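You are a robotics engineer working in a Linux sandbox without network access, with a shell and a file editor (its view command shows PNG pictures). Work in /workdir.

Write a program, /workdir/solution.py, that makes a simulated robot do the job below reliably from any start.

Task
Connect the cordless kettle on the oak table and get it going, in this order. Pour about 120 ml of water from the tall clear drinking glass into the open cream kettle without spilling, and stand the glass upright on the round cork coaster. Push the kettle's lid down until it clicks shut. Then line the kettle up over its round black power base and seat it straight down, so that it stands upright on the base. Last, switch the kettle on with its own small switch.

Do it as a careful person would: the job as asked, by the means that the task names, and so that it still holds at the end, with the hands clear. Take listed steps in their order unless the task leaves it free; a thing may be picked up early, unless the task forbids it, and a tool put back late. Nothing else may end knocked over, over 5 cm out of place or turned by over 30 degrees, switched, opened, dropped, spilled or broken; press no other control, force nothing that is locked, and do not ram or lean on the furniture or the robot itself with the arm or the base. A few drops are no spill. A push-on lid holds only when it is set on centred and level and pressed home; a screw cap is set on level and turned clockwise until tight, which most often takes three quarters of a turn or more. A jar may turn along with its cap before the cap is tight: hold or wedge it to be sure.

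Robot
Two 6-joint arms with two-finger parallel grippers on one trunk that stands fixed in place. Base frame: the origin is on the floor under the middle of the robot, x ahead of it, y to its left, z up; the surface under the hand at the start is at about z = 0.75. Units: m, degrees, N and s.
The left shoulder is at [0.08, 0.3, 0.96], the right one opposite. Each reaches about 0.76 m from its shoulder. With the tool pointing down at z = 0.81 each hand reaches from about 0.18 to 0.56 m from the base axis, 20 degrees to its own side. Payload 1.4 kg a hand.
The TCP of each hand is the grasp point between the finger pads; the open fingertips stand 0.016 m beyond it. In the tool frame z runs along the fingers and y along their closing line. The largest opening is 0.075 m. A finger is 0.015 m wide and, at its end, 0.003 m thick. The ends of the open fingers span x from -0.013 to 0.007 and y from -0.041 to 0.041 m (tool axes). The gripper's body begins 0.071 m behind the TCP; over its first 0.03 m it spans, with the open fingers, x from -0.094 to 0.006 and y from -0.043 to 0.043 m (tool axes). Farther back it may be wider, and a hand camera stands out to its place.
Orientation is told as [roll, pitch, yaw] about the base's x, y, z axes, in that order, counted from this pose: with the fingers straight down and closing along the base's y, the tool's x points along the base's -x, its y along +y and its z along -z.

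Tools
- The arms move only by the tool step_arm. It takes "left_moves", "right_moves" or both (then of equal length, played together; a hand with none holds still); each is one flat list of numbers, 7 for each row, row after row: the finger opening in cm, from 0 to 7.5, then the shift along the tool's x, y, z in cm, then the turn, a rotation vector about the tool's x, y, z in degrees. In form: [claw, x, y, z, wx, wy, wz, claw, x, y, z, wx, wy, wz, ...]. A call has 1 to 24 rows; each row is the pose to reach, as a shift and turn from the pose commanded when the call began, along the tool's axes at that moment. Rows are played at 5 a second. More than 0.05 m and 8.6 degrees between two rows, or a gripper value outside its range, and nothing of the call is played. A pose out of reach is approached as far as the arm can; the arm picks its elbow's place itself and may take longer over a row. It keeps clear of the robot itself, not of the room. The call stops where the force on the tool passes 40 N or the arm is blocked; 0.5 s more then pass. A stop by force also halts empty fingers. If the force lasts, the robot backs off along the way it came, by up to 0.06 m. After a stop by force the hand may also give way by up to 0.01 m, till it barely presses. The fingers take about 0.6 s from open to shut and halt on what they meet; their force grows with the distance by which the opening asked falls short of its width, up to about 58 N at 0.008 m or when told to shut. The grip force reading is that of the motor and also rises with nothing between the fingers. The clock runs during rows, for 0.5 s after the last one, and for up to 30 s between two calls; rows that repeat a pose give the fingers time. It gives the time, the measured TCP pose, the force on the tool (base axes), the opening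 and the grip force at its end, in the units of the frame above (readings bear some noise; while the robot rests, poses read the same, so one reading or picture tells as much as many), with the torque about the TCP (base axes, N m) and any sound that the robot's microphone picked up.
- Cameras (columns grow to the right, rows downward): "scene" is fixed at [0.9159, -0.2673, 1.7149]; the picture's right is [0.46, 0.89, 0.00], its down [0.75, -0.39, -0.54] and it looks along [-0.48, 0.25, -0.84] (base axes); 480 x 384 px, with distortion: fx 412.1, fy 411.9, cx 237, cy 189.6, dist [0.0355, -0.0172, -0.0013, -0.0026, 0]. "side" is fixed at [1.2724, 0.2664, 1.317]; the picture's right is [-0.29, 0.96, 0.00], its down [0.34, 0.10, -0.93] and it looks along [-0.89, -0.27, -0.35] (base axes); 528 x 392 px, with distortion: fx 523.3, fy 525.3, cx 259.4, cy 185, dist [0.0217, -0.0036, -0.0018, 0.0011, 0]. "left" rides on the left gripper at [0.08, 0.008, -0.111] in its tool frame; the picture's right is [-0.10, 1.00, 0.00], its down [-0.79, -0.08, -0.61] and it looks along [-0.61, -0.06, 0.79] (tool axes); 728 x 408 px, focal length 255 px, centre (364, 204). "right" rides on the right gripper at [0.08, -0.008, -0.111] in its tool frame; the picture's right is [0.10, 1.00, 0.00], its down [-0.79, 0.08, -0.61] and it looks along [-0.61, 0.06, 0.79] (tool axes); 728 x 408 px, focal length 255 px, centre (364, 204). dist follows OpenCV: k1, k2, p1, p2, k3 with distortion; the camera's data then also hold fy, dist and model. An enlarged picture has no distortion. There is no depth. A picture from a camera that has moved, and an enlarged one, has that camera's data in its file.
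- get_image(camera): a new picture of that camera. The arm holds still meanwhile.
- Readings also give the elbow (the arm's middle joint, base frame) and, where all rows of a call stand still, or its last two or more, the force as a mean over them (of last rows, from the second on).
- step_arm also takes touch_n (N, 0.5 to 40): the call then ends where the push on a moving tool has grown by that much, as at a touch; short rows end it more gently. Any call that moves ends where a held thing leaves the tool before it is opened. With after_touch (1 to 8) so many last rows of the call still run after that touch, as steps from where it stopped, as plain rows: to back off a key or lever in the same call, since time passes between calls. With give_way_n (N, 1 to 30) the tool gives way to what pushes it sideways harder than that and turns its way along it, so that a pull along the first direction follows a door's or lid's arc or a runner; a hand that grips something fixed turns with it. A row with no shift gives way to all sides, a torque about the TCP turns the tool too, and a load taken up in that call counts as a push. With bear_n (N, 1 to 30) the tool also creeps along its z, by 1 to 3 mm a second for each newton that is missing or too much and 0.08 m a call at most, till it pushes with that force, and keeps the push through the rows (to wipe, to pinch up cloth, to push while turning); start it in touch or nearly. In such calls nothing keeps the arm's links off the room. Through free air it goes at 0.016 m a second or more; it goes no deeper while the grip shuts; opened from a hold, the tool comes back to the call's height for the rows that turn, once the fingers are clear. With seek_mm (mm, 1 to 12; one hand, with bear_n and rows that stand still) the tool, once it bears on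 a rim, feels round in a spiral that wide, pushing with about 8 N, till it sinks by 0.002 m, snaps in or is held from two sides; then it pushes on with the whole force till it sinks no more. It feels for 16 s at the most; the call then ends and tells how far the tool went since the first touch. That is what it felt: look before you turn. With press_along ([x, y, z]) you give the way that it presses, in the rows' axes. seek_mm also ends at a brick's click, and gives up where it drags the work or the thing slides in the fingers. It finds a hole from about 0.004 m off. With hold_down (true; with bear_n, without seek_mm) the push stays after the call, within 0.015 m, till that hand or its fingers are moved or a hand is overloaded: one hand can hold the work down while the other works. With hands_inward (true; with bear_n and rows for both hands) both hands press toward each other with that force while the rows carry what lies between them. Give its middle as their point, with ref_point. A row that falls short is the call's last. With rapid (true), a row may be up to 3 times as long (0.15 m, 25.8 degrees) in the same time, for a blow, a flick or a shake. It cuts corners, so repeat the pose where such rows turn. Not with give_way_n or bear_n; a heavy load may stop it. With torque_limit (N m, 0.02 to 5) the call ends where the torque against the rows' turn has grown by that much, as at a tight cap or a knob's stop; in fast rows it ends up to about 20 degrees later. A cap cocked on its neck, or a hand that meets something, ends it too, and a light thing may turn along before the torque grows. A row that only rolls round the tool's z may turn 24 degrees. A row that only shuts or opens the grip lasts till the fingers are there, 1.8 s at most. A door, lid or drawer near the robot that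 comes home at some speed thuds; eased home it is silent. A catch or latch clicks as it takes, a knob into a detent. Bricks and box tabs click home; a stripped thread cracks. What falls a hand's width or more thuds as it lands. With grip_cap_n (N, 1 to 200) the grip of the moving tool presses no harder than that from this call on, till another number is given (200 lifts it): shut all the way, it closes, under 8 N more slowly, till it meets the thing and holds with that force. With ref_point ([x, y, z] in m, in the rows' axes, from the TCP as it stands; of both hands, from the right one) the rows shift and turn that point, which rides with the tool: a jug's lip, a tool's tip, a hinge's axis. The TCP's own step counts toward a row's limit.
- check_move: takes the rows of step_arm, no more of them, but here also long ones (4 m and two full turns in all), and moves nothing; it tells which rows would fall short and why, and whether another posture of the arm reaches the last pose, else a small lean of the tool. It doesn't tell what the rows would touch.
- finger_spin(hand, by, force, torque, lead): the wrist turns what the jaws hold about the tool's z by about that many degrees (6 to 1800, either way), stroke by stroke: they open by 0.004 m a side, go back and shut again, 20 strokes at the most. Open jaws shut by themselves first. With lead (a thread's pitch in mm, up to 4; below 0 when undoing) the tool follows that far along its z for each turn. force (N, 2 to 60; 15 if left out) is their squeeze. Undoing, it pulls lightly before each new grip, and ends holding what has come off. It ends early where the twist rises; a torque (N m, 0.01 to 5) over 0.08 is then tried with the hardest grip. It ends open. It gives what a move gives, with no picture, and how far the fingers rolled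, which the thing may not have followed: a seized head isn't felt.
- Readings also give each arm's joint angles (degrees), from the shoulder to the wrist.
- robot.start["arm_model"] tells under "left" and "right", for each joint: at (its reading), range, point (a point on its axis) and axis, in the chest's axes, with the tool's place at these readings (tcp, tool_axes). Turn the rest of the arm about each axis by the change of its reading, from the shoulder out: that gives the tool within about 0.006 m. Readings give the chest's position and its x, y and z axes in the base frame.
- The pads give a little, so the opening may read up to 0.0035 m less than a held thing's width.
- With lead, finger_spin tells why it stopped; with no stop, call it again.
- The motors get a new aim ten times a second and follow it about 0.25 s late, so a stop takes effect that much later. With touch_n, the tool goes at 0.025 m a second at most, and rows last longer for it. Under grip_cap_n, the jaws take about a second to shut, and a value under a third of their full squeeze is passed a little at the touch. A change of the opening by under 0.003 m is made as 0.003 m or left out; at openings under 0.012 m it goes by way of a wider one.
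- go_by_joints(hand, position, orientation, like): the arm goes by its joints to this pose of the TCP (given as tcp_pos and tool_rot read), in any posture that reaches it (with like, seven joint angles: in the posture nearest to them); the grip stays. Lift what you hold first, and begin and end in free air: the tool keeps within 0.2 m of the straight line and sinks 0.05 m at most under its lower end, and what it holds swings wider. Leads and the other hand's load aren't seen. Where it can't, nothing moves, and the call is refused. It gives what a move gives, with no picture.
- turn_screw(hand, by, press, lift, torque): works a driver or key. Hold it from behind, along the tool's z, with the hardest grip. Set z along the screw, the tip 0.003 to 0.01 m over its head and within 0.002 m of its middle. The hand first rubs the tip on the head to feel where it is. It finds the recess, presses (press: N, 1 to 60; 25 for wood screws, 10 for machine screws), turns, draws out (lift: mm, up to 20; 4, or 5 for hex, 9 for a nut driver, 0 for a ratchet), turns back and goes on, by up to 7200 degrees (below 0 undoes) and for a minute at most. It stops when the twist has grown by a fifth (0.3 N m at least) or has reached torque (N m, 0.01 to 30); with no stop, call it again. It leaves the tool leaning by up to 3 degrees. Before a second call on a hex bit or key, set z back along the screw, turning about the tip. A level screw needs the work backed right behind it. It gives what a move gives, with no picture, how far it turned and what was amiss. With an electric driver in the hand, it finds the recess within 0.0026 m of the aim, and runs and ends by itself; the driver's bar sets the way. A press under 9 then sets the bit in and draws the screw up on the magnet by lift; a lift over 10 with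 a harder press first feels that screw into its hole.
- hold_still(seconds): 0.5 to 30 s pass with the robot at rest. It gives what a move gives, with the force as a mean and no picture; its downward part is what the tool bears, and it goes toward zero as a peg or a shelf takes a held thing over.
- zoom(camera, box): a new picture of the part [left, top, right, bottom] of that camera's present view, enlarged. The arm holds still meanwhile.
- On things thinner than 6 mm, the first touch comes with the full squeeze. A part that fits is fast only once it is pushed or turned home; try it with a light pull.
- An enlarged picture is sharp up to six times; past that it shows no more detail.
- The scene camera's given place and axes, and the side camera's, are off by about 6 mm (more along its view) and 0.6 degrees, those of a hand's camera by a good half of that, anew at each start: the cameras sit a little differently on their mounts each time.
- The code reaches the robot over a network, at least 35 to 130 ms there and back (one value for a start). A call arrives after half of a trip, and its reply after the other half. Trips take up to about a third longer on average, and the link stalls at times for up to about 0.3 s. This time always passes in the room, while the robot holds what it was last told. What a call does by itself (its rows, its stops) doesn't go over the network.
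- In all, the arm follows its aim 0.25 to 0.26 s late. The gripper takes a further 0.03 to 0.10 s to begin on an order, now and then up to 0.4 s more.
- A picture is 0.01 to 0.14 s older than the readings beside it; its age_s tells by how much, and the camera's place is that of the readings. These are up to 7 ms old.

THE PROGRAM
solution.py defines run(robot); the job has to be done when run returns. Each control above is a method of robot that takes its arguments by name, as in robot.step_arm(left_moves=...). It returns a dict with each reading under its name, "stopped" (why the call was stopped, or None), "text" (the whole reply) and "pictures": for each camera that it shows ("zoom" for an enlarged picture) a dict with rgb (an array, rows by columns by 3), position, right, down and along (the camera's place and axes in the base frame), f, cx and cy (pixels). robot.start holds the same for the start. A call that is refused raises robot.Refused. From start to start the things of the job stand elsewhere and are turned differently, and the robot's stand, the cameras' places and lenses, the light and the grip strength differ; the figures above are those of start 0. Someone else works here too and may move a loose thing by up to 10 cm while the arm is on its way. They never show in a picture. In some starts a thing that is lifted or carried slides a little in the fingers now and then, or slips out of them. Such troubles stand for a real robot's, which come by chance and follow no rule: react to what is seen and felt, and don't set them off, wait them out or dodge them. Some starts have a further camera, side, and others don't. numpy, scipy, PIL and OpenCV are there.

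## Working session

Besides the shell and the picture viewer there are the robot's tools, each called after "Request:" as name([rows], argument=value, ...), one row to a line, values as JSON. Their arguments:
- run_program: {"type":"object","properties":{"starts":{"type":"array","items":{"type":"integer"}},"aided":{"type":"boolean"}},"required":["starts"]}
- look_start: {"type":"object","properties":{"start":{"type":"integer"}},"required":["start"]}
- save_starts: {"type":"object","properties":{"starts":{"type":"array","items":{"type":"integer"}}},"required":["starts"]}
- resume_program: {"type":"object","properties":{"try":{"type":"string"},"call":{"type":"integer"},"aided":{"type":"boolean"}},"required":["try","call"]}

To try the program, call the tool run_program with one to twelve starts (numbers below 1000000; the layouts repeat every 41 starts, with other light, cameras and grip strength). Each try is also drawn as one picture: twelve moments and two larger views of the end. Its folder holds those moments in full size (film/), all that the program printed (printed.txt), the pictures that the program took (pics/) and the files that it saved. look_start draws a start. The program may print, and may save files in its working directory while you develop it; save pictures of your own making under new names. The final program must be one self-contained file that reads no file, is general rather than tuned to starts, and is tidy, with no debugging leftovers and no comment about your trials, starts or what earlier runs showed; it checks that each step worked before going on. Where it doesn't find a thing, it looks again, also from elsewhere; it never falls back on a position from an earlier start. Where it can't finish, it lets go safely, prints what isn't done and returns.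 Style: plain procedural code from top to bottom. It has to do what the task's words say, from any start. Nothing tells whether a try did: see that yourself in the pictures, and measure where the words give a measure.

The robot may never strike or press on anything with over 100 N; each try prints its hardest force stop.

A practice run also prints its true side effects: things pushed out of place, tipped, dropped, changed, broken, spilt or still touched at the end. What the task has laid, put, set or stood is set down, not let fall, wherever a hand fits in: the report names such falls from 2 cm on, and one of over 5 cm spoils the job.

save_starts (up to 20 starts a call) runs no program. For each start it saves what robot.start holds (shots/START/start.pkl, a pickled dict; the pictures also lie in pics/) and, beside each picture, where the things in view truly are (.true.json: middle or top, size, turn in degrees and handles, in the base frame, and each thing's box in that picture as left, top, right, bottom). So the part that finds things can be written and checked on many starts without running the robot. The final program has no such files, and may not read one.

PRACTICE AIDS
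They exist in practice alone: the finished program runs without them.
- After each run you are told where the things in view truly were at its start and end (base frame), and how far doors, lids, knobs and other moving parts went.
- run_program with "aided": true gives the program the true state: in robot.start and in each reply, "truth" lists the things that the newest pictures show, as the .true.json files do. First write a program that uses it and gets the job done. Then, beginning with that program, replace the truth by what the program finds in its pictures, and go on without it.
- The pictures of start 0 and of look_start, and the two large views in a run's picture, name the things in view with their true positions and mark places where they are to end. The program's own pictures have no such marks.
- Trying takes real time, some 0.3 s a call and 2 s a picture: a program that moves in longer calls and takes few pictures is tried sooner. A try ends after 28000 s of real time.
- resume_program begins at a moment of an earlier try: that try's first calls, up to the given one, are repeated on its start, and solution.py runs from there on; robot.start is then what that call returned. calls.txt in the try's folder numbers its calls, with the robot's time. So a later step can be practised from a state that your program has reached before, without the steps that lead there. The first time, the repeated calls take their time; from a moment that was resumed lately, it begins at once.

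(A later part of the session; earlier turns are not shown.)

Request:
run_program(starts=[60,68,66,54,33,21,87,88,89,90,91], aided=true)

```text
start 60: the program ran to its end; ended at 316 s after 234 calls; force stops 0; side effects: none; picture: runs/045_start60/film.png
truly, at the start (base frame, m): tall glass middle [0.328, -0.257, 0.838], turned 20.0 degrees; kettle middle [0.495, -0.008, 0.848], turned 35.0 degrees; coaster middle [0.533, -0.216, 0.753], turned -84.0 degrees; kettle lid middle [0.512, 0.005, 1.006], turned to 81.8 degrees (shut 0.0, open 82.0); kettle base top [0.398, 0.327, 0.767], turned -166.0 degrees; kettle switch middle [0.569, -0.074, 0.772], turned to 0.0 degrees (shut 0.0, open 14.0); sugar bowl lid middle [0.38, -0.36, 0.826], turned 90.0 degrees; sugar bowl middle [0.38, -0.36, 0.782], turned 90.0 degrees; kettle base middle [0.398, 0.327, 0.761], turned -166.0 degrees; kettle base cord middle [0.333, 0.385, 0.791]; kettle plug middle [0.37, 0.508, 0.89], turned 0.0 degrees; iron plug middle [0.62, 0.508, 0.89], turned 0.0 degrees; water jug middle [0.4, -0.6, 0.855], turned 120.0 degrees; upholstery button middle [0.62, -0.5, 0.758], turned 90.0 degrees; lid middle [0.66, -0.6, 0.839], turned 90.0 degrees; iron heat dial middle [0.78, 0.185, 0.835], turned to 0.0 degrees (shut 0.0, open 270.0)
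truly, at the end (base frame, m): tall glass middle [0.533, -0.217, 0.844], turned 1.0 degrees; kettle middle [0.38, 0.297, 0.864], turned -125.0 degrees; coaster middle [0.533, -0.216, 0.753], turned -84.0 degrees; kettle lid middle [0.396, 0.32, 0.965], turned to -0.0 degrees (shut 0.0, open 82.0); kettle base top [0.398, 0.327, 0.767], turned -166.0 degrees; kettle switch middle [0.288, 0.332, 0.779], turned to 14.0 degrees (shut 0.0, open 14.0); kettle plug middle [0.37, 0.508, 0.89], turned 0.0 degrees; sugar bowl lid middle [0.38, -0.36, 0.826], turned 90.0 degrees; kettle base cord middle [0.333, 0.385, 0.791]; sugar bowl middle [0.38, -0.36, 0.782], turned 90.0 degrees; kettle base middle [0.398, 0.327, 0.761], turned -166.0 degrees; water jug middle [0.4, -0.6, 0.855], turned 120.0 degrees
truly, parts that move: kettle lid turns from 0 (shut) to 82 (open) degrees: 81.8 at the start, -0 to 81.9 on the way, -0 at the end; kettle switch turns from 0 (shut) to 14 (open) degrees: 0 at the start, 0 to 14 on the way, 14 at the end; iron heat dial turns from 0 (shut) to 270 (open) degrees: 0 at the start, 0 to 0 on the way, 0 at the end
Trouble with pouring the water into the kettle: the glass has slid down in the fingers.
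Poured about 118 ml.
All steps are done.
calls 234 sim 316.4 real 1011 cpu 38 MB 277

start 68: the program ran to its end; ended at 255 s after 207 calls; force stops 0; side effects: none; picture: runs/045_start68/film.png
truly, at the start (base frame, m): tall glass middle [0.359, -0.185, 0.838], turned -54.0 degrees; kettle middle [0.52, 0.02, 0.848], turned -108.0 degrees; coaster middle [0.533, -0.275, 0.753], turned -53.0 degrees; kettle lid middle [0.514, -0.001, 1.006], turned to 81.8 degrees (shut 0.0, open 82.0); kettle base top [0.498, 0.28, 0.767], turned 166.0 degrees; kettle switch middle [0.421, 0.028, 0.772], turned to 0.0 degrees (shut 0.0, open 14.0); sugar bowl lid middle [0.38, -0.36, 0.826], turned 90.0 degrees; sugar bowl middle [0.38, -0.36, 0.782], turned 90.0 degrees; kettle base cord middle [0.376, 0.382, 0.785]; kettle base middle [0.498, 0.28, 0.761], turned 166.0 degrees; kettle plug middle [0.37, 0.508, 0.89], turned 0.0 degrees; upholstery button middle [0.625, -0.39, 0.758], turned 90.0 degrees; iron plug middle [0.62, 0.508, 0.89], turned 0.0 degrees; water jug middle [0.4, -0.6, 0.855], turned 120.0 degrees; upholstery button middle [0.62, -0.5, 0.758], turned 90.0 degrees; upholstery button middle [0.67, -0.45, 0.758], turned 90.0 degrees
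truly, at the end (base frame, m): tall glass middle [0.537, -0.275, 0.844], turned -131.0 degrees; kettle middle [0.481, 0.255, 0.864], turned -125.0 degrees; coaster middle [0.534, -0.275, 0.753], turned -53.0 degrees; kettle lid middle [0.497, 0.278, 0.965], turned to -0.0 degrees (shut 0.0, open 82.0); kettle base top [0.498, 0.28, 0.767], turned 166.0 degrees; kettle switch middle [0.389, 0.291, 0.779], turned to 14.0 degrees (shut 0.0, open 14.0); sugar bowl lid middle [0.38, -0.36, 0.826], turned 90.0 degrees; kettle plug middle [0.37, 0.508, 0.89], turned 0.0 degrees; kettle base cord middle [0.376, 0.383, 0.785]; sugar bowl middle [0.38, -0.36, 0.782], turned 90.0 degrees; kettle base middle [0.498, 0.28, 0.761], turned 166.0 degrees; water jug middle [0.4, -0.6, 0.855], turned 120.0 degrees
truly, parts that move: kettle lid turns from 0 (shut) to 82 (open) degrees: 81.8 at the start, -0 to 81.9 on the way, -0 at the end; kettle switch turns from 0 (shut) to 14 (open) degrees: 0 at the start, 0 to 14 on the way, 14 at the end; iron heat dial turns from 0 (shut) to 270 (open) degrees: 0 at the start, 0 to 0 on the way, 0 at the end
Poured about 118 ml.
All steps are done.
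calls 207 sim 255.2 real 847 cpu 34 MB 274

start 66: the program ran to its end; ended at 245 s after 205 calls; force stops 0; side effects: none; picture: runs/045_start66/film.png
truly, at the start (base frame, m): tall glass middle [0.442, -0.168, 0.838], turned -31.0 degrees; kettle middle [0.506, 0.049, 0.848], turned 10.0 degrees; coaster middle [0.623, -0.196, 0.753], turned 172.0 degrees; kettle lid middle [0.527, 0.054, 1.006], turned to 81.8 degrees (shut 0.0, open 82.0); kettle base top [0.481, 0.361, 0.767], turned -89.0 degrees; kettle switch middle [0.546, -0.042, 0.772], turned to 0.0 degrees (shut 0.0, open 14.0); sugar bowl lid middle [0.48, -0.36, 0.826], turned 90.0 degrees; sugar bowl middle [0.48, -0.36, 0.782], turned 90.0 degrees; kettle base cord middle [0.511, 0.38, 0.799]; kettle base middle [0.481, 0.361, 0.761], turned -89.0 degrees; kettle plug middle [0.47, 0.508, 0.89], turned 0.0 degrees; water jug middle [0.5, -0.6, 0.855], turned 120.0 degrees; upholstery button middle [0.725, -0.39, 0.758], turned 90.0 degrees; iron plug middle [0.72, 0.508, 0.89], turned 0.0 degrees
truly, at the end (base frame, m): tall glass middle [0.619, -0.194, 0.844], turned -60.0 degrees; kettle middle [0.465, 0.342, 0.868], turned -111.0 degrees; coaster middle [0.623, -0.196, 0.753], turned 172.0 degrees; kettle lid middle [0.467, 0.365, 0.97], turned to -0.0 degrees (shut 0.0, open 82.0); kettle base top [0.48, 0.372, 0.767], turned -82.0 degrees; kettle switch middle [0.374, 0.357, 0.776], turned to 14.0 degrees (shut 0.0, open 14.0); kettle plug middle [0.47, 0.508, 0.89], turned 0.0 degrees; sugar bowl lid middle [0.48, -0.36, 0.826], turned 90.0 degrees; sugar bowl middle [0.48, -0.36, 0.782], turned 90.0 degrees; kettle base middle [0.48, 0.372, 0.761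], turned -82.0 degrees; kettle base cord middle [0.51, 0.398, 0.785]
truly, parts that move: kettle lid turns from 0 (shut) to 82 (open) degrees: 81.8 at the start, -0 to 81.9 on the way, -0 at the end; kettle switch turns from 0 (shut) to 14 (open) degrees: 0 at the start, 0 to 14 on the way, 14 at the end; iron heat dial turns from 0 (shut) to 270 (open) degrees: 0 at the start, 0 to 0 on the way, 0 at the end
Poured about 121 ml.
All steps are done.
calls 205 sim 244.8 real 855 cpu 34 MB 275

start 54: the program ran to its end; ended at 292 s after 223 calls; force stops 0; side effects: none; picture: runs/045_start54/film.png
truly, at the start (base frame, m): tall glass middle [0.574, -0.153, 0.838], turned -133.0 degrees; kettle middle [0.533, -0.003, 0.848], turned -174.0 degrees; coaster middle [0.662, -0.279, 0.753], turned 93.0 degrees; kettle lid middle [0.511, -0.006, 1.006], turned to 81.8 degrees (shut 0.0, open 82.0); kettle base top [0.549, 0.238, 0.767], turned 142.0 degrees; kettle switch middle [0.499, 0.091, 0.772], turned to 0.0 degrees (shut 0.0, open 14.0); kettle base cord middle [0.473, 0.369, 0.778]; sugar bowl lid middle [0.53, -0.41, 0.826], turned 90.0 degrees; kettle plug middle [0.52, 0.458, 0.89], turned 0.0 degrees; sugar bowl middle [0.53, -0.41, 0.782], turned 90.0 degrees; kettle base middle [0.549, 0.238, 0.761], turned 142.0 degrees; water jug middle [0.55, -0.65, 0.855], turned 120.0 degrees; iron plug middle [0.77, 0.458, 0.89], turned 0.0 degrees; upholstery button middle [0.775, -0.44, 0.758], turned 90.0 degrees
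truly, at the end (base frame, m): tall glass middle [0.662, -0.281, 0.844], turned 171.0 degrees; kettle middle [0.529, 0.214, 0.864], turned -129.0 degrees; coaster middle [0.662, -0.279, 0.753], turned 93.0 degrees; kettle lid middle [0.547, 0.235, 0.965], turned to -0.0 degrees (shut 0.0, open 82.0); kettle base top [0.549, 0.238, 0.767], turned 142.0 degrees; kettle switch middle [0.44, 0.255, 0.779], turned to 14.0 degrees (shut 0.0, open 14.0); kettle plug middle [0.52, 0.458, 0.89], turned 0.0 degrees; kettle base cord middle [0.473, 0.369, 0.778]; sugar bowl lid middle [0.53, -0.41, 0.826], turned 90.0 degrees; sugar bowl middle [0.53, -0.41, 0.782], turned 90.0 degrees; kettle base middle [0.549, 0.238, 0.761], turned 142.0 degrees
truly, parts that move: kettle lid turns from 0 (shut) to 82 (open) degrees: 81.8 at the start, -0 to 81.9 on the way, -0 at the end; kettle switch turns from 0 (shut) to 14 (open) degrees: 0 at the start, 0 to 14 on the way, 14 at the end; iron heat dial turns from 0 (shut) to 270 (open) degrees: 0 at the start, 0 to 0 on the way, 0 at the end
Poured about 116 ml.
All steps are done.
calls 223 sim 291.8 real 952 cpu 37 MB 275

start 33: the program ran to its end; ended at 302 s after 238 calls; force stops 0; side effects: none; picture: runs/045_start33/film.png
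truly, at the start (base frame, m): tall glass middle [0.388, -0.167, 0.838], turned 58.0 degrees; kettle middle [0.485, 0.006, 0.848], turned -4.0 degrees; coaster middle [0.566, -0.181, 0.753], turned 174.0 degrees; kettle lid middle [0.507, 0.005, 1.006], turned to 81.8 degrees (shut 0.0, open 82.0); kettle base top [0.452, 0.348, 0.767], turned 3.0 degrees; kettle switch middle [0.502, -0.092, 0.772], turned to 0.0 degrees (shut 0.0, open 14.0); sugar bowl lid middle [0.38, -0.36, 0.826], turned 90.0 degrees; sugar bowl middle [0.38, -0.36, 0.782], turned 90.0 degrees; kettle base middle [0.452, 0.348, 0.761], turned 3.0 degrees; kettle plug middle [0.37, 0.508, 0.89], turned 0.0 degrees; kettle base cord middle [0.458, 0.467, 0.779]; upholstery button middle [0.625, -0.39, 0.758], turned 90.0 degrees; iron plug middle [0.62, 0.508, 0.89], turned 0.0 degrees; water jug middle [0.4, -0.6, 0.855], turned 120.0 degrees; upholstery button middle [0.62, -0.5, 0.758], turned 90.0 degrees; upholstery button middle [0.67, -0.45, 0.758], turned 90.0 degrees
truly, at the end (base frame, m): tall glass middle [0.568, -0.184, 0.844], turned 104.0 degrees; kettle middle [0.438, 0.319, 0.864], turned -120.0 degrees; coaster middle [0.566, -0.181, 0.753], turned 174.0 degrees; kettle lid middle [0.452, 0.343, 0.965], turned to -0.0 degrees (shut 0.0, open 82.0); kettle base top [0.452, 0.348, 0.767], turned 3.0 degrees; kettle switch middle [0.343, 0.346, 0.779], turned to 14.0 degrees (shut 0.0, open 14.0); sugar bowl lid middle [0.38, -0.36, 0.826], turned 90.0 degrees; kettle plug middle [0.37, 0.508, 0.89], turned 0.0 degrees; sugar bowl middle [0.38, -0.36, 0.782], turned 90.0 degrees; kettle base middle [0.452, 0.348, 0.761], turned 3.0 degrees; kettle base cord middle [0.458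, 0.467, 0.779]; water jug middle [0.4, -0.6, 0.855], turned 120.0 degrees
truly, parts that move: kettle lid turns from 0 (shut) to 82 (open) degrees: 81.8 at the start, -0 to 81.9 on the way, -0 at the end; kettle switch turns from 0 (shut) to 14 (open) degrees: 0 at the start, 0 to 14 on the way, 14 at the end; iron heat dial turns from 0 (shut) to 270 (open) degrees: 0 at the start, 0 to 0 on the way, 0 at the end
Trouble with pouring the water into the kettle: there is no room to pour.
Poured about 124 ml.
All steps are done.
calls 238 sim 301.5 real 896 cpu 41 MB 300

start 21: the program ran to its end; ended at 238 s after 187 calls; force stops 0; side effects: none; picture: runs/045_start21/film.png
truly, at the start (base frame, m): tall glass middle [0.441, -0.22, 0.838], turned 157.0 degrees; kettle middle [0.442, -0.044, 0.848], turned 90.0 degrees; coaster middle [0.568, -0.306, 0.753], turned -84.0 degrees; kettle lid middle [0.442, -0.022, 1.006], turned to 81.8 degrees (shut 0.0, open 82.0); kettle base top [0.495, 0.259, 0.767], turned -164.0 degrees; kettle switch middle [0.539, -0.02, 0.772], turned to 0.0 degrees (shut 0.0, open 14.0); kettle base cord middle [0.41, 0.322, 0.789]; kettle plug middle [0.42, 0.458, 0.89], turned 0.0 degrees; kettle base middle [0.495, 0.259, 0.761], turned -164.0 degrees; sugar bowl lid middle [0.43, -0.41, 0.826], turned 90.0 degrees; sugar bowl middle [0.43, -0.41, 0.782], turned 90.0 degrees; iron plug middle [0.67, 0.458, 0.89], turned 0.0 degrees; water jug middle [0.45, -0.65, 0.855], turned 120.0 degrees; upholstery button middle [0.675, -0.44, 0.758], turned 90.0 degrees
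truly, at the end (base frame, m): tall glass middle [0.573, -0.31, 0.844], turned 111.0 degrees; kettle middle [0.473, 0.237, 0.864], turned -129.0 degrees; coaster middle [0.568, -0.306, 0.753], turned -84.0 degrees; kettle lid middle [0.491, 0.258, 0.965], turned to -0.0 degrees (shut 0.0, open 82.0); kettle base top [0.495, 0.259, 0.767], turned -164.0 degrees; kettle switch middle [0.384, 0.278, 0.779], turned to 14.0 degrees (shut 0.0, open 14.0); kettle plug middle [0.42, 0.458, 0.89], turned 0.0 degrees; kettle base cord middle [0.41, 0.322, 0.789]; sugar bowl lid middle [0.43, -0.41, 0.826], turned 90.0 degrees; sugar bowl middle [0.43, -0.41, 0.782], turned 90.0 degrees; kettle base middle [0.495, 0.259, 0.761], turned -164.0 degrees
truly, parts that move: kettle lid turns from 0 (shut) to 82 (open) degrees: 81.8 at the start, -0 to 81.9 on the way, -0 at the end; kettle switch turns from 0 (shut) to 14 (open) degrees: 0 at the start, 0 to 14 on the way, 14 at the end; iron heat dial turns from 0 (shut) to 270 (open) degrees: 0 at the start, 0 to 0 on the way, 0 at the end
Poured about 122 ml.
All steps are done.
calls 187 sim 238.2 real 784 cpu 31 MB 277

start 87: the program ran to its end; ended at 258 s after 203 calls; force stops 0; side effects: none; picture: runs/045_start87/film.png
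truly, at the start (base frame, m): tall glass middle [0.491, -0.224, 0.838], turned -97.0 degrees; kettle middle [0.557, -0.059, 0.848], turned 7.0 degrees; coaster middle [0.616, -0.227, 0.753], turned 16.0 degrees; kettle lid middle [0.579, -0.056, 1.006], turned to 81.8 degrees (shut 0.0, open 82.0); kettle base top [0.602, 0.279, 0.767], turned 102.0 degrees; kettle switch middle [0.593, -0.152, 0.772], turned to 0.0 degrees (shut 0.0, open 14.0); kettle base cord middle [0.497, 0.417, 0.775]; kettle plug middle [0.52, 0.458, 0.89], turned 0.0 degrees; kettle base middle [0.602, 0.279, 0.761], turned 102.0 degrees; sugar bowl lid middle [0.53, -0.41, 0.826], turned 90.0 degrees; sugar bowl middle [0.53, -0.41, 0.782], turned 90.0 degrees; iron plug middle [0.77, 0.458, 0.89], turned 0.0 degrees; water jug middle [0.55, -0.65, 0.855], turned 120.0 degrees
truly, at the end (base frame, m): tall glass middle [0.618, -0.226, 0.844], turned -132.0 degrees; kettle middle [0.578, 0.261, 0.864], turned -139.0 degrees; coaster middle [0.616, -0.227, 0.753], turned 16.0 degrees; kettle lid middle [0.6, 0.279, 0.965], turned to -0.0 degrees (shut 0.0, open 82.0); kettle base top [0.602, 0.279, 0.767], turned 102.0 degrees; kettle switch middle [0.498, 0.317, 0.779], turned to 14.0 degrees (shut 0.0, open 14.0); kettle plug middle [0.52, 0.458, 0.89], turned 0.0 degrees; sugar bowl lid middle [0.53, -0.41, 0.826], turned 90.0 degrees; kettle base cord middle [0.497, 0.417, 0.775]; sugar bowl middle [0.53, -0.41, 0.782], turned 90.0 degrees
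truly, parts that move: kettle lid turns from 0 (shut) to 82 (open) degrees: 81.8 at the start, -0 to 81.9 on the way, -0 at the end; kettle switch turns from 0 (shut) to 14 (open) degrees: 0 at the start, 0 to 14 on the way, 14 at the end; iron heat dial turns from 0 (shut) to 270 (open) degrees: 0 at the start, 0 to 0 on the way, 0 at the end
Poured about 130 ml.
All steps are done.
calls 203 sim 257.9 real 833 cpu 35 MB 275

start 88: the program ran to its end; ended at 227 s after 180 calls; force stops 0; side effects: none; picture: runs/045_start88/film.png
truly, at the start (base frame, m): tall glass middle [0.493, -0.153, 0.838], turned -103.0 degrees; kettle middle [0.532, 0.011, 0.848], turned 174.0 degrees; coaster middle [0.656, -0.29, 0.753], turned -175.0 degrees; kettle lid middle [0.51, 0.013, 1.006], turned to 81.8 degrees (shut 0.0, open 82.0); kettle base top [0.473, 0.271, 0.767], turned 95.0 degrees; kettle switch middle [0.517, 0.11, 0.772], turned to 0.0 degrees (shut 0.0, open 14.0); sugar bowl lid middle [0.48, -0.36, 0.826], turned 90.0 degrees; sugar bowl middle [0.48, -0.36, 0.782], turned 90.0 degrees; kettle base middle [0.473, 0.271, 0.761], turned 95.0 degrees; kettle base cord middle [0.441, 0.457, 0.773]; kettle plug middle [0.47, 0.508, 0.89], turned 0.0 degrees; water jug middle [0.5, -0.6, 0.855], turned 120.0 degrees; upholstery button middle [0.725, -0.39, 0.758], turned 90.0 degrees; iron plug middle [0.72, 0.508, 0.89], turned 0.0 degrees; upholstery button middle [0.72, -0.5, 0.758], turned 90.0 degrees; upholstery button middle [0.77, -0.45, 0.758], turned 90.0 degrees
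truly, at the end (base frame, m): tall glass middle [0.659, -0.296, 0.844], turned -173.0 degrees; kettle middle [0.452, 0.248, 0.864], turned -129.0 degrees; coaster middle [0.656, -0.29, 0.753], turned -175.0 degrees; kettle lid middle [0.47, 0.27, 0.965], turned to -0.0 degrees (shut 0.0, open 82.0); kettle base top [0.473, 0.271, 0.767], turned 95.0 degrees; kettle switch middle [0.362, 0.289, 0.779], turned to 14.0 degrees (shut 0.0, open 14.0); sugar bowl lid middle [0.48, -0.36, 0.826], turned 90.0 degrees; kettle plug middle [0.47, 0.508, 0.89], turned 0.0 degrees; sugar bowl middle [0.48, -0.36, 0.782], turned 90.0 degrees; kettle base middle [0.473, 0.271, 0.761], turned 95.0 degrees; kettle base cord middle [0.441, 0.457, 0.773]
truly, parts that move: kettle lid turns from 0 (shut) to 82 (open) degrees: 81.8 at the start, -0 to 81.8 on the way, -0 at the end; kettle switch turns from 0 (shut) to 14 (open) degrees: 0 at the start, 0 to 14 on the way, 14 at the end; iron heat dial turns from 0 (shut) to 270 (open) degrees: 0 at the start, 0 to 0 on the way, 0 at the end
Poured about 121 ml.
All steps are done.
calls 180 sim 226.5 real 773 cpu 31 MB 277

start 89: the program ran to its end; ended at 255 s after 211 calls; force stops 0; side effects: none; picture: runs/045_start89/film.png
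truly, at the start (base frame, m): tall glass middle [0.354, -0.251, 0.838], turned 39.0 degrees; kettle middle [0.466, 0.012, 0.848], turned -5.0 degrees; coaster middle [0.491, -0.145, 0.753], turned -87.0 degrees; kettle lid middle [0.488, 0.011, 1.006], turned to 81.8 degrees (shut 0.0, open 82.0); kettle base top [0.434, 0.288, 0.767], turned 50.0 degrees; kettle switch middle [0.481, -0.086, 0.772], turned to 0.0 degrees (shut 0.0, open 14.0); sugar bowl lid middle [0.33, -0.36, 0.826], turned 90.0 degrees; kettle base middle [0.434, 0.288, 0.761], turned 50.0 degrees; sugar bowl middle [0.33, -0.36, 0.782], turned 90.0 degrees; kettle base cord middle [0.376, 0.46, 0.773]; kettle plug middle [0.32, 0.508, 0.89], turned 0.0 degrees; upholstery button middle [0.575, -0.39, 0.758], turned 90.0 degrees; iron plug middle [0.57, 0.508, 0.89], turned 0.0 degrees; upholstery button middle [0.57, -0.5, 0.758], turned 90.0 degrees; upholstery button middle [0.62, -0.45, 0.758], turned 90.0 degrees; water jug middle [0.35, -0.6, 0.855], turned 120.0 degrees
truly, at the end (base frame, m): tall glass middle [0.493, -0.149, 0.844], turned 122.0 degrees; kettle middle [0.415, 0.26, 0.864], turned -124.0 degrees; coaster middle [0.491, -0.145, 0.753], turned -87.0 degrees; kettle lid middle [0.431, 0.283, 0.965], turned to -0.0 degrees (shut 0.0, open 82.0); kettle base top [0.434, 0.288, 0.767], turned 50.0 degrees; kettle switch middle [0.323, 0.294, 0.779], turned to 14.0 degrees (shut 0.0, open 14.0); kettle plug middle [0.32, 0.508, 0.89], turned 0.0 degrees; sugar bowl lid middle [0.33, -0.36, 0.826], turned 90.0 degrees; sugar bowl middle [0.33, -0.36, 0.782], turned 90.0 degrees; kettle base middle [0.434, 0.288, 0.761], turned 50.0 degrees; kettle base cord middle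 [0.376, 0.46, 0.773]; water jug middle [0.35, -0.6, 0.855], turned 120.0 degrees; iron plug middle [0.57, 0.508, 0.89], turned 0.0 degrees
truly, parts that move: kettle lid turns from 0 (shut) to 82 (open) degrees: 81.8 at the start, -0 to 81.9 on the way, -0 at the end; kettle switch turns from 0 (shut) to 14 (open) degrees: 0 at the start, 0 to 14 on the way, 14 at the end; iron heat dial turns from 0 (shut) to 270 (open) degrees: 0 at the start, 0 to 0 on the way, 0 at the end
Poured about 115 ml.
All steps are done.
calls 211 sim 254.6 real 879 cpu 32 MB 271

start 90: the program ran to its end; ended at 276 s after 209 calls; force stops 0; side effects: none; picture: runs/045_start90/film.png
truly, at the start (base frame, m): tall glass middle [0.486, -0.117, 0.838], turned -151.0 degrees; kettle middle [0.523, 0.041, 0.848], turned 172.0 degrees; coaster middle [0.581, -0.295, 0.753], turned -94.0 degrees; kettle lid middle [0.501, 0.043, 1.006], turned to 81.8 degrees (shut 0.0, open 82.0); kettle base top [0.545, 0.313, 0.767], turned 65.0 degrees; kettle switch middle [0.512, 0.14, 0.772], turned to 0.0 degrees (shut 0.0, open 14.0); sugar bowl lid middle [0.43, -0.31, 0.826], turned 90.0 degrees; sugar bowl middle [0.43, -0.31, 0.782], turned 90.0 degrees; kettle base middle [0.545, 0.313, 0.761], turned 65.0 degrees; kettle base cord middle [0.468, 0.498, 0.773]; kettle plug middle [0.42, 0.558, 0.89], turned 0.0 degrees; water jug middle [0.45, -0.55, 0.855], turned 120.0 degrees; upholstery button middle [0.675, -0.34, 0.758], turned 90.0 degrees; upholstery button middle [0.67, -0.45, 0.758], turned 90.0 degrees; upholstery button middle [0.72, -0.4, 0.758], turned 90.0 degrees; iron plug middle [0.67, 0.558, 0.89], turned 0.0 degrees
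truly, at the end (base frame, m): tall glass middle [0.582, -0.299, 0.844], turned 128.0 degrees; kettle middle [0.528, 0.288, 0.864], turned -124.0 degrees; coaster middle [0.581, -0.295, 0.753], turned -94.0 degrees; kettle lid middle [0.544, 0.311, 0.965], turned to -0.0 degrees (shut 0.0, open 82.0); kettle base top [0.545, 0.313, 0.767], turned 65.0 degrees; kettle switch middle [0.435, 0.322, 0.779], turned to 14.0 degrees (shut 0.0, open 14.0); sugar bowl lid middle [0.43, -0.31, 0.826], turned 90.0 degrees; sugar bowl middle [0.43, -0.31, 0.782], turned 90.0 degrees; kettle plug middle [0.42, 0.558, 0.89], turned 0.0 degrees; water jug middle [0.45, -0.55, 0.855], turned 120.0 degrees; kettle base cord middle [0.468, 0.498, 0.773]; kettle base middle [0.545, 0.313, 0.761], turned 65.0 degrees
truly, parts that move: kettle lid turns from 0 (shut) to 82 (open) degrees: 81.8 at the start, -0 to 82 on the way, -0 at the end; kettle switch turns from 0 (shut) to 14 (open) degrees: 0 at the start, 0 to 14 on the way, 14 at the end; dial turns from 0 (shut) to 355 (open) degrees: 0 at the start, 0 to 0 on the way, 0 at the end; iron heat dial turns from 0 (shut) to 270 (open) degrees: 0 at the start, 0 to 0 on the way, 0 at the end
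Poured about 127 ml.
All steps are done.
calls 209 sim 276.3 real 1016 cpu 34 MB 274

start 91: the program ran to its end; ended at 300 s after 232 calls; force stops 0; side effects: none; picture: runs/045_start91/film.png
truly, at the start (base frame, m): tall glass middle [0.392, -0.2, 0.838], turned -8.0 degrees; kettle middle [0.515, -0.046, 0.848], turned -3.0 degrees; coaster middle [0.59, -0.291, 0.753], turned -134.0 degrees; kettle lid middle [0.537, -0.047, 1.006], turned to 81.8 degrees (shut 0.0, open 82.0); kettle base top [0.512, 0.257, 0.767], turned 33.0 degrees; kettle switch middle [0.535, -0.144, 0.772], turned to 0.0 degrees (shut 0.0, open 14.0); sugar bowl lid middle [0.43, -0.41, 0.826], turned 90.0 degrees; kettle plug middle [0.42, 0.458, 0.89], turned 0.0 degrees; sugar bowl middle [0.43, -0.41, 0.782], turned 90.0 degrees; kettle base middle [0.512, 0.257, 0.761], turned 33.0 degrees; kettle base cord middle [0.486, 0.418, 0.774]; iron plug middle [0.67, 0.458, 0.89], turned 0.0 degrees; upholstery button middle [0.675, -0.44, 0.758], turned 90.0 degrees; water jug middle [0.45, -0.65, 0.855], turned 120.0 degrees; upholstery button middle [0.72, -0.5, 0.758], turned 90.0 degrees; armrest cover middle [0.82, -0.216, 0.765], its own corners [[0.944, -0.373, 0.765], [0.943, -0.079, 0.765], [0.716, -0.069, 0.769], [0.716, -0.361, 0.766]], 100% lying open
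truly, at the end (base frame, m): tall glass middle [0.585, -0.286, 0.844], turned -84.0 degrees; kettle middle [0.492, 0.234, 0.864], turned -129.0 degrees; coaster middle [0.59, -0.291, 0.753], turned -134.0 degrees; kettle lid middle [0.51, 0.256, 0.965], turned to -0.0 degrees (shut 0.0, open 82.0); kettle base top [0.512, 0.257, 0.767], turned 33.0 degrees; kettle switch middle [0.403, 0.276, 0.779], turned to 14.0 degrees (shut 0.0, open 14.0); kettle plug middle [0.42, 0.458, 0.89], turned 0.0 degrees; sugar bowl lid middle [0.43, -0.41, 0.826], turned 90.0 degrees; sugar bowl middle [0.43, -0.41, 0.782], turned 90.0 degrees; kettle base cord middle [0.486, 0.418, 0.774]; kettle base middle [0.512, 0.257, 0.761], turned 33.0 degrees
truly, parts that move: kettle lid turns from 0 (shut) to 82 (open) degrees: 81.8 at the start, -0 to 82 on the way, -0 at the end; kettle switch turns from 0 (shut) to 14 (open) degrees: 0 at the start, 0 to 14 on the way, 14 at the end; iron heat dial turns from 0 (shut) to 270 (open) degrees: 0 at the start, 0 to 0 on the way, 0 at the end
Poured about 121 ml.
All steps are done.
calls 232 sim 300.4 real 1089 cpu 33 MB 278
```

```bash
cd /workdir; ls; cat dev/mk.sh; wc -l src/*; ls runs | tail -20
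```

```text
dev
pics
runs
shots
solution.py
src
start0
v
#!/bin/bash
cd /workdir; if [ "$1" = final ]; then cat src/p[1-9].py > solution.py; else cat src/p[1-9].py "$@" dev/harness.py > solution.py; fi; python -c "import ast;ast.parse(open('solution.py').read())"; wc -l solution.py
  360 src/p1.py
  412 src/p2.py
  283 src/p3.py
  264 src/p4.py
  661 src/p5.py
 1980 total
044_start76
044_start77
044_start78
044_start80
044_start81
044_start84
044_start85
044_start86
044_start87
045_start21
045_start33
045_start54
045_start60
045_start66
045_start68
045_start87
045_start88
045_start89
045_start90
045_start91
```

```bash
cd /workdir; cat src/p1*
```

```text
"""Fill the kettle from the glass, shut its lid, seat it on its base and switch it on.

Lengths are in metres and angles in radians, unless a name or comment says otherwise.
Poses are 4 x 4 matrices in the base frame; most helpers take whole arrays of them.
"""
import cv2
import numpy as np
from scipy.sparse.csgraph import dijkstra
from scipy.spatial import ConvexHull
from scipy.spatial.transform import Rotation

DEG = np.pi / 180
TABLE = 0.75
HANDS = {"left": 1.0, "right": -1.0}

# What the program knows at the moment: the robot, its last reply and the estimates.
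now = {}


# ---------------------------------------------------------------- geometry

def unit(v):
    return v / np.maximum(np.linalg.norm(v, axis=-1, keepdims=True), 1e-12)


def wrap(angle):
    return (angle + np.pi) % (2 * np.pi) - np.pi


def rot(axis, angle):
    angle = np.asarray(angle, float)
    i, j = (axis + 1) % 3, (axis + 2) % 3
    T = np.zeros(angle.shape + (4, 4)) + np.eye(4)
    T[..., i, i] = T[..., j, j] = np.cos(angle)
    T[..., j, i], T[..., i, j] = np.sin(angle), -np.sin(angle)
    return T


def at(x=0.0, y=0.0, z=0.0):
    x, y, z = np.broadcast_arrays(x, y, z)
    T = np.zeros(x.shape + (4, 4)) + np.eye(4)
    T[..., 0, 3], T[..., 1, 3], T[..., 2, 3] = x, y, z
    return T


def pose_of(six):
    """Poses from x, y, z and the turns about x, y and z."""
    x, y, z, a, b, c = np.moveaxis(six, -1, 0)
    return at(x, y, z) @ rot(0, a) @ rot(1, b) @ rot(2, c)


def six_of(T):
    return np.r_[T[:3, 3], Rotation.from_matrix(T[:3, :3]).as_euler("XYZ")]


def inv(T):
    return np.linalg.inv(T)


def place(T, points):
    return points @ np.swapaxes(T[..., :3, :3], -1, -2) + T[..., None, :3, 3]


def pointing(heading, down):
    """Tool axes with the fingers along a heading, that far below level, closing sideways."""
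    return rot(2, heading) @ rot(1, np.pi / 2 + np.asarray(down))


def yaw_of(T):
    return np.arctan2(T[..., 1, 0], T[..., 0, 0])


def tilt_of(T):
    return np.arccos(np.clip(T[..., 2, 2], -1, 1))


def apart(A, B):
    """The level distance between two poses."""
    return np.linalg.norm(A[..., :2, 3] - B[..., :2, 3], axis=-1)


def unlike(A, B):
    """How much two upright poses differ in place and heading, as a length."""
    return apart(A, B) + 0.1 * abs(wrap(yaw_of(A) - yaw_of(B)))


def turn_between(A, B):
    return Rotation.from_matrix(A[:3, :3].T @ B[:3, :3]).as_rotvec()


def line(A, B, step=0.02, angle=5 * DEG):
    """Evenly spaced poses after A, up to B."""
    turn, shift = turn_between(A, B), B[:3, 3] - A[:3, 3]
    count = int(max(np.linalg.norm(shift) / step, np.linalg.norm(turn) / angle)) + 1
    t = np.arange(1, count + 1)[:, None] / count
    poses = at(*(A[:3, 3] + t * shift).T)
    poses[:, :3, :3] = A[:3, :3] @ Rotation.from_rotvec(t * turn).as_matrix()
    return poses


def grid(*axes):
    """All combinations of the given values, as one flat array for each."""
    return [a.ravel() for a in np.meshgrid(*axes, indexing="ij")]


def rings(*radii_and_heights, count=48):
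    a = np.arange(count) * 2 * np.pi / count
    return np.vstack([np.c_[r * np.cos(a), r * np.sin(a), z + 0 * a] for r, z in radii_and_heights])


# ---------------------------------------------------------------- the arms

UPPER_ARM, FOREARM, FOREARM_BEND, WRIST = 0.264, 0.25224, 13.76 * DEG, 0.074
WRIST_TO_TCP = at(0.0442, 0, 0.1664)
TCP_TO_TIP = at(z=0.016)
LOWEST = np.array([-120, -85, 28, -85, -83, -114]) * DEG
HIGHEST = np.array([120, 115, 171, 85, 83, 114]) * DEG
STIFFNESS = np.array([80, 80, 80, 10, 10, 10.0])  # N m per radian


def arm_root(hand):
    return at(0.06, 0.3 * HANDS[hand], 0.96)


def links(hand, q):
    """Upper arm, forearm, wrist link and TCP for swing, lift, elbow, pitch, side and roll."""
    swing, lift, elbow, pitch, side, roll = np.moveaxis(q, -1, 0)
    upper = arm_root(hand) @ rot(2, swing) @ at(0.02) @ rot(1, lift)
    fore = upper @ at(z=UPPER_ARM) @ rot(1, elbow - FOREARM_BEND)
    wrist = fore @ at(z=FOREARM) @ rot(1, pitch + FOREARM_BEND)
    return upper, fore, wrist, wrist @ at(z=WRIST) @ rot(0, -side) @ rot(2, roll) @ WRIST_TO_TCP


def solve_arm(hand, T):
    """The elbow-up joint angles for a pose of the TCP; out of reach, the elbow is straight."""
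    T = inv(arm_root(hand)) @ T @ inv(WRIST_TO_TCP)
    swing = np.arctan2(T[..., 1, 3], T[..., 0, 3])
    T = rot(2, -swing) @ T
    side = np.arcsin(np.clip(T[..., 1, 2], -1, 1))
    slope = np.arctan2(T[..., 0, 2], T[..., 2, 2])
    rest = rot(0, side) @ rot(1, -slope) @ T
    out, up = T[..., 0, 3] - 0.02 - WRIST * np.sin(slope), T[..., 2, 3] - WRIST * np.cos(slope)
    cosine = (out ** 2 + up ** 2 - UPPER_ARM ** 2 - FOREARM ** 2) / (2 * UPPER_ARM * FOREARM)
    bend = np.arccos(np.clip(cosine, -1, 1))
    lift = np.arctan2(out, up) - np.arctan2(FOREARM * np.sin(bend), UPPER_ARM + FOREARM * np.cos(bend))
    elbow, roll = bend + FOREARM_BEND, np.arctan2(rest[..., 1, 0], rest[..., 0, 0])
    return np.stack([swing, lift, elbow, wrap(slope - lift - elbow), side, roll], -1)


def joint_room(q):
    return np.minimum(q - LOWEST, HIGHEST - q).min(-1)


def read_joints(hand):
    q, s = np.radians(now["reply"][hand + "_joint angles"]), HANDS[hand]
    return np.array([-s * q[0], q[1], q[3], q[4], s * (q[5] - np.pi / 2), -s * q[6]])


def read_opening(hand):
    return now["reply"][hand + "_grip_width"]


def sag_per_newton(hand, q, centre):
    """How far the soft joints give way to a weight that hangs at a point of the tool."""
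    upper, fore, wrist, tool = links(hand, q)
    hub = wrist @ at(z=WRIST)
    weight = place(tool, centre[None])[..., 0, :]
    joints = [(upper, upper[..., :3, 1]), (fore, fore[..., :3, 1]), (wrist, wrist[..., :3, 1]),
              (hub, -wrist[..., :3, 0]), (hub, tool[..., :3, 2])]
    torques = [np.sum(axis * np.cross(weight - T[..., :3, 3], [0, 0, -1]), -1) for T, axis in joints]
    return np.stack([0 * torques[0]] + torques, -1) / STIFFNESS


# Balls (x, y, z, radius) that cover the gripper and the links, each in its own frame.
PALM = np.c_[np.array(grid(np.linspace(-0.091, 0.003, 5), np.linspace(-0.045, 0.045, 4), [-0.074, -0.095])).T,
             np.full(40, 0.004)]
HAND_BACK = np.array([(-0.044, 0, z, 0.032) for z in (-0.12, -0.145, -0.17)]
                     + [(x, 0, -0.118, 0.008) for x in (0.01, 0.035, 0.06)] + [(0.087, 0, -0.119, 0.022)])
LINK_BALLS = [np.array([(0, 0, z, 0.05) for z in (0.03, 0.09, 0.15, 0.21, 0.264)]),
              np.array([(0, 0, z, 0.04) for z in (0.05, 0.1, 0.15, 0.2, 0.25)]),
              np.array([(0, 0, 0.04, 0.035), (-0.06, 0, 0.074, 0.035)])]
# Cuts through a finger: z, least x, greatest x, thickness.
FINGER_CUTS = [(0.016, -0.008, 0.006, 0.003), (0.0, -0.02, 0.008, 0.005), (-0.02, -0.033, 0.01, 0.01),
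               (-0.04, -0.05, 0.012, 0.016), (-0.055, -0.07, 0.013, 0.02), (-0.067, -0.094, 0.014, 0.022)]
# The outline of a fingertip from the hand's camera: along its inner side, round its end and back.
FINGER_EDGE = np.array([(-0.029, 0, -0.021), (-0.0155, 0, 0.0045), (-0.0045, 0, 0.0155), (0.006, 0.0005, 0.016),
                        (0.006, 0.0023, 0.0158), (0.006, 0.0056, 0), (0.006, 0.0089, -0.015)])
CAMERA_SPOT = np.array([0.08, 0, -0.111])
WIDEST = 0.075


def finger_points(opening, side):
    return np.array([(x, side * (opening / 2 + y), z) for z, low, high, thick in FINGER_CUTS
                     for x in np.linspace(low, high, int((high - low) / 0.03) + 2) for y in (0, thick)])


def arm_balls(hand, q):
    """Centres and radii of the balls that cover an arm, without its fingers."""
    groups = LINK_BALLS + [np.vstack([HAND_BACK, PALM])]
    centres = [place(stand(hand) @ T, balls[:, :3]) for T, balls in zip(links(hand, q), groups)]
    return np.concatenate(centres, -2), np.vstack(groups)[:, 3]


# ---------------------------------------------------------------- the things

# Each thing's origin is the middle of its foot. The kettle's x points to its handle.
GLASS_RADIUS, GLASS_HEIGHT, BORE, GLASS_FLOOR = 0.03, 0.176, 0.0281, 0.01
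COASTER_HEIGHT = 0.006
BASE_RADIUS, BASE_SEAT, BASE_RIM = 0.0895, 0.017, 0.023
KETTLE_RADIUS, KETTLE_HEIGHT = 0.078, 0.196
KETTLE_PROFILE = [(0.078, 0.0169), (0.078, 0.028), (0.0771, 0.04), (0.0724, 0.085), (0.0605, 0.19)]
HANDLE_PATH = np.array([(0.06, 0, 0.1782), (0.09, 0, 0.18), (0.105, 0, 0.1782), (0.1155, 0, 0.1695),
                        (0.1221, 0, 0.151), (0.1265, 0, 0.079), (0.1235, 0, 0.06), (0.114, 0, 0.0485),
                        (0.097, 0, 0.0418), (0.075, 0, 0.0372)])
HANDLE_RADIUS = 0.0112
LID_OPEN = 81.8 * DEG
SWITCH = rot(2, -60 * DEG) @ at(0.1124, 0, 0.0228)

# How a part looks. Those from CLEAR on hide nothing; a mark is a dark spot, such as the open mouth.
DARK, CREAM, CORK, WHITE, CLEAR, RIM, MARK, GREY = range(8)


def lid_pose(angle):
    return at(0.062, 0, 0.199) @ rot(1, angle) @ at(-0.062, 0, -0.199)


def part(points, shade):
    """A convex part: its corners, its face planes and its shade."""
    planes = np.unique(ConvexHull(points, qhull_options="QJ").equations.round(4), axis=0)
    return points, planes, shade


def kettle_parts(lid):
    ball = HANDLE_RADIUS * rings(*[(np.cos(a), np.sin(a)) for a in np.arange(-3, 4) * 0.45], count=14)
    cover = rings((0.0585, 0.199), (0.0585, 0.2015), (0.0523, 0.1924))
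    cover[:, 0] = np.maximum(cover[:, 0], -0.0419)
    knob = rings((0.01, 0.2173), (0.01, 0.2259), count=12) - [0.0129, 0, 0]
    paddle = np.array(grid([-0.0133, 0.0133], [-0.012, 0.012], [-0.0022, 0.0022])).T
    parts = [part(rings(*KETTLE_PROFILE), CREAM), part(rings((0.0775, 0.0024), (0.0785, 0.0169)), DARK),
             part(place(lid_pose(lid), cover), DARK), part(place(lid_pose(lid), knob), DARK),
             part(place(SWITCH, paddle), DARK)]
    parts += [part(np.vstack([a + ball, b + ball]), DARK) for a, b in zip(HANDLE_PATH, HANDLE_PATH[1:])]
    return parts + [part(rings((0.055, 0.196), (0.055, 0.1962)), MARK)] * (lid > 0)


def all_parts(lid):
    bowl = rings((0.025, 0.0), (0.041, 0.017), (0.0445, 0.032), (0.0425, 0.046), (0.039, 0.064), (0.018, 0.075))
    return {"kettle": kettle_parts(lid),
            "base": [part(rings((0.0902, 0.0026), (BASE_RADIUS, BASE_RIM)), DARK)],
            "coaster": [part(rings((0.05, 0.0005), (0.05, COASTER_HEIGHT)), CORK)],
            "glass": [part(rings((0.0295, 0.002), (0.0295, 0.17)), CLEAR),
                      part(rings((0.029, 0.1755), (0.029, GLASS_HEIGHT)), RIM)],
            "bowl": [part(bowl, WHITE)]}


# ---------------------------------------------------------------- the estimate

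# One Gaussian estimate holds the errors of the arms (joint zeros, footing, camera mount), those
# of the fixed cameras, the error of the present picture alone, and the poses of the things.
THINGS = ["kettle", "base", "coaster", "glass", "bowl"]
SLOT = {"left": slice(0, 18), "right": slice(18, 36)}
SLOT.update({name: slice(36 + 6 * i, 42 + 6 * i) for i, name in enumerate(["scene", "side", "shake"] + THINGS)})
SIZE = SLOT[THINGS[-1]].stop


def spread(metres, degrees):
    return np.r_[np.broadcast_to(metres, 3), np.broadcast_to(degrees, 3) * DEG]


def forget(name, value, sigma):
    """Replace one block of the estimate by a value that is only known that well."""
    slot = SLOT[name]
    now["x"][slot] = value
    now["P"][slot, :] = now["P"][:, slot] = 0
    now["P"][slot, slot] = np.diag(np.square(sigma) + 1e-12)


def loosen(name, sigma):
    now["P"] = now["P"].copy()
    now["P"][SLOT[name], SLOT[name]] += np.diag(np.square(sigma))


def snapshot():
    return now["x"].copy(), now["P"].copy()


def restore(kept):
    now.update(x=kept[0].copy(), P=kept[1].copy(), shaken=None)


def set_lid(angle):
    now.update(lid=angle, parts=all_parts(angle))


def begin_estimate():
    now.update(x=np.zeros(SIZE), P=np.eye(SIZE) * 1e-12, known=set(), shaken=None)
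    set_lid(LID_OPEN)
    for hand in HANDS:
        forget(hand, 0, np.r_[np.array([1.2, 1.2, 1.2, 3, 3, 3]) * DEG, spread(0.007, 0.7), spread(0.003, 0.35)])
    for camera in ("scene", "side"):
        forget(camera, 0, spread([0.006, 0.006, 0.012], 0.5))


def resting(name, x, y, yaw):
    """The poses that a thing takes when it is left at these places: on the table, or on what lies there."""
    T = at(x, y, TABLE)
    if name == "glass" and "coaster" in now["known"]:
        T = T @ at(z=COASTER_HEIGHT * (apart(T, pose("coaster")) < 0.045))
    if name == "kettle" and "base" in now["known"]:
        dx, dy = x - pose("base")[0, 3], y - pose("base")[1, 3]
        past_rim, away = np.hypot(dx, dy) - BASE_RADIUS, np.arctan2(dy, dx)
        lean = np.arctan2(BASE_RIM, past_rim + KETTLE_RADIUS) * (past_rim > 0) * (past_rim < KETTLE_RADIUS)
        height = np.where(past_rim > 0, KETTLE_RADIUS * np.sin(lean), BASE_SEAT + 0.002)
        T = T @ at(z=height) @ rot(2, away) @ rot(1, lean) @ rot(2, -away)
    return T @ rot(2, yaw)


def touches_base(T):
    return "base" in now["known"] and apart(T, pose("base")) < BASE_RADIUS + KETTLE_RADIUS + 0.005


def stands_at(name, T, metres, degrees):
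    """Note that a thing rests about at this place and heading."""
    T = resting(name, T[0, 3], T[1, 3], yaw_of(T))
    sigma = spread([metres, metres, 0], [0, 0, degrees if name == "kettle" else 0])
    if name == "kettle" and touches_base(T):
        sigma += spread([0, 0, 0.003], [2.5, 2.5, 0]) * (1 + 5 * tilt_of(T))
    forget(name, six_of(T), sigma)
    now["known"].add(name)


def pose(name):
    return pose_of(now["x"][SLOT[name]])


def stand(hand, x=None):
    """The small pose by which the whole arm is out of place."""
    errors = (now["x"] if x is None else x)[..., SLOT[hand]]
    return arm_root(hand) @ pose_of(errors[..., 6:12]) @ inv(arm_root(hand))


def joint_zeros(hand):
    return now["x"][SLOT[hand]][:6]


def true_joints(hand):
    return read_joints(hand) + joint_zeros(hand)


def tool_at(hand, q):
    return stand(hand) @ links(hand, q)[3]


def joints_for(hand, T):
    return solve_arm(hand, inv(stand(hand)) @ T)


def tool_pose(hand):
    return tool_at(hand, true_joints(hand))
```

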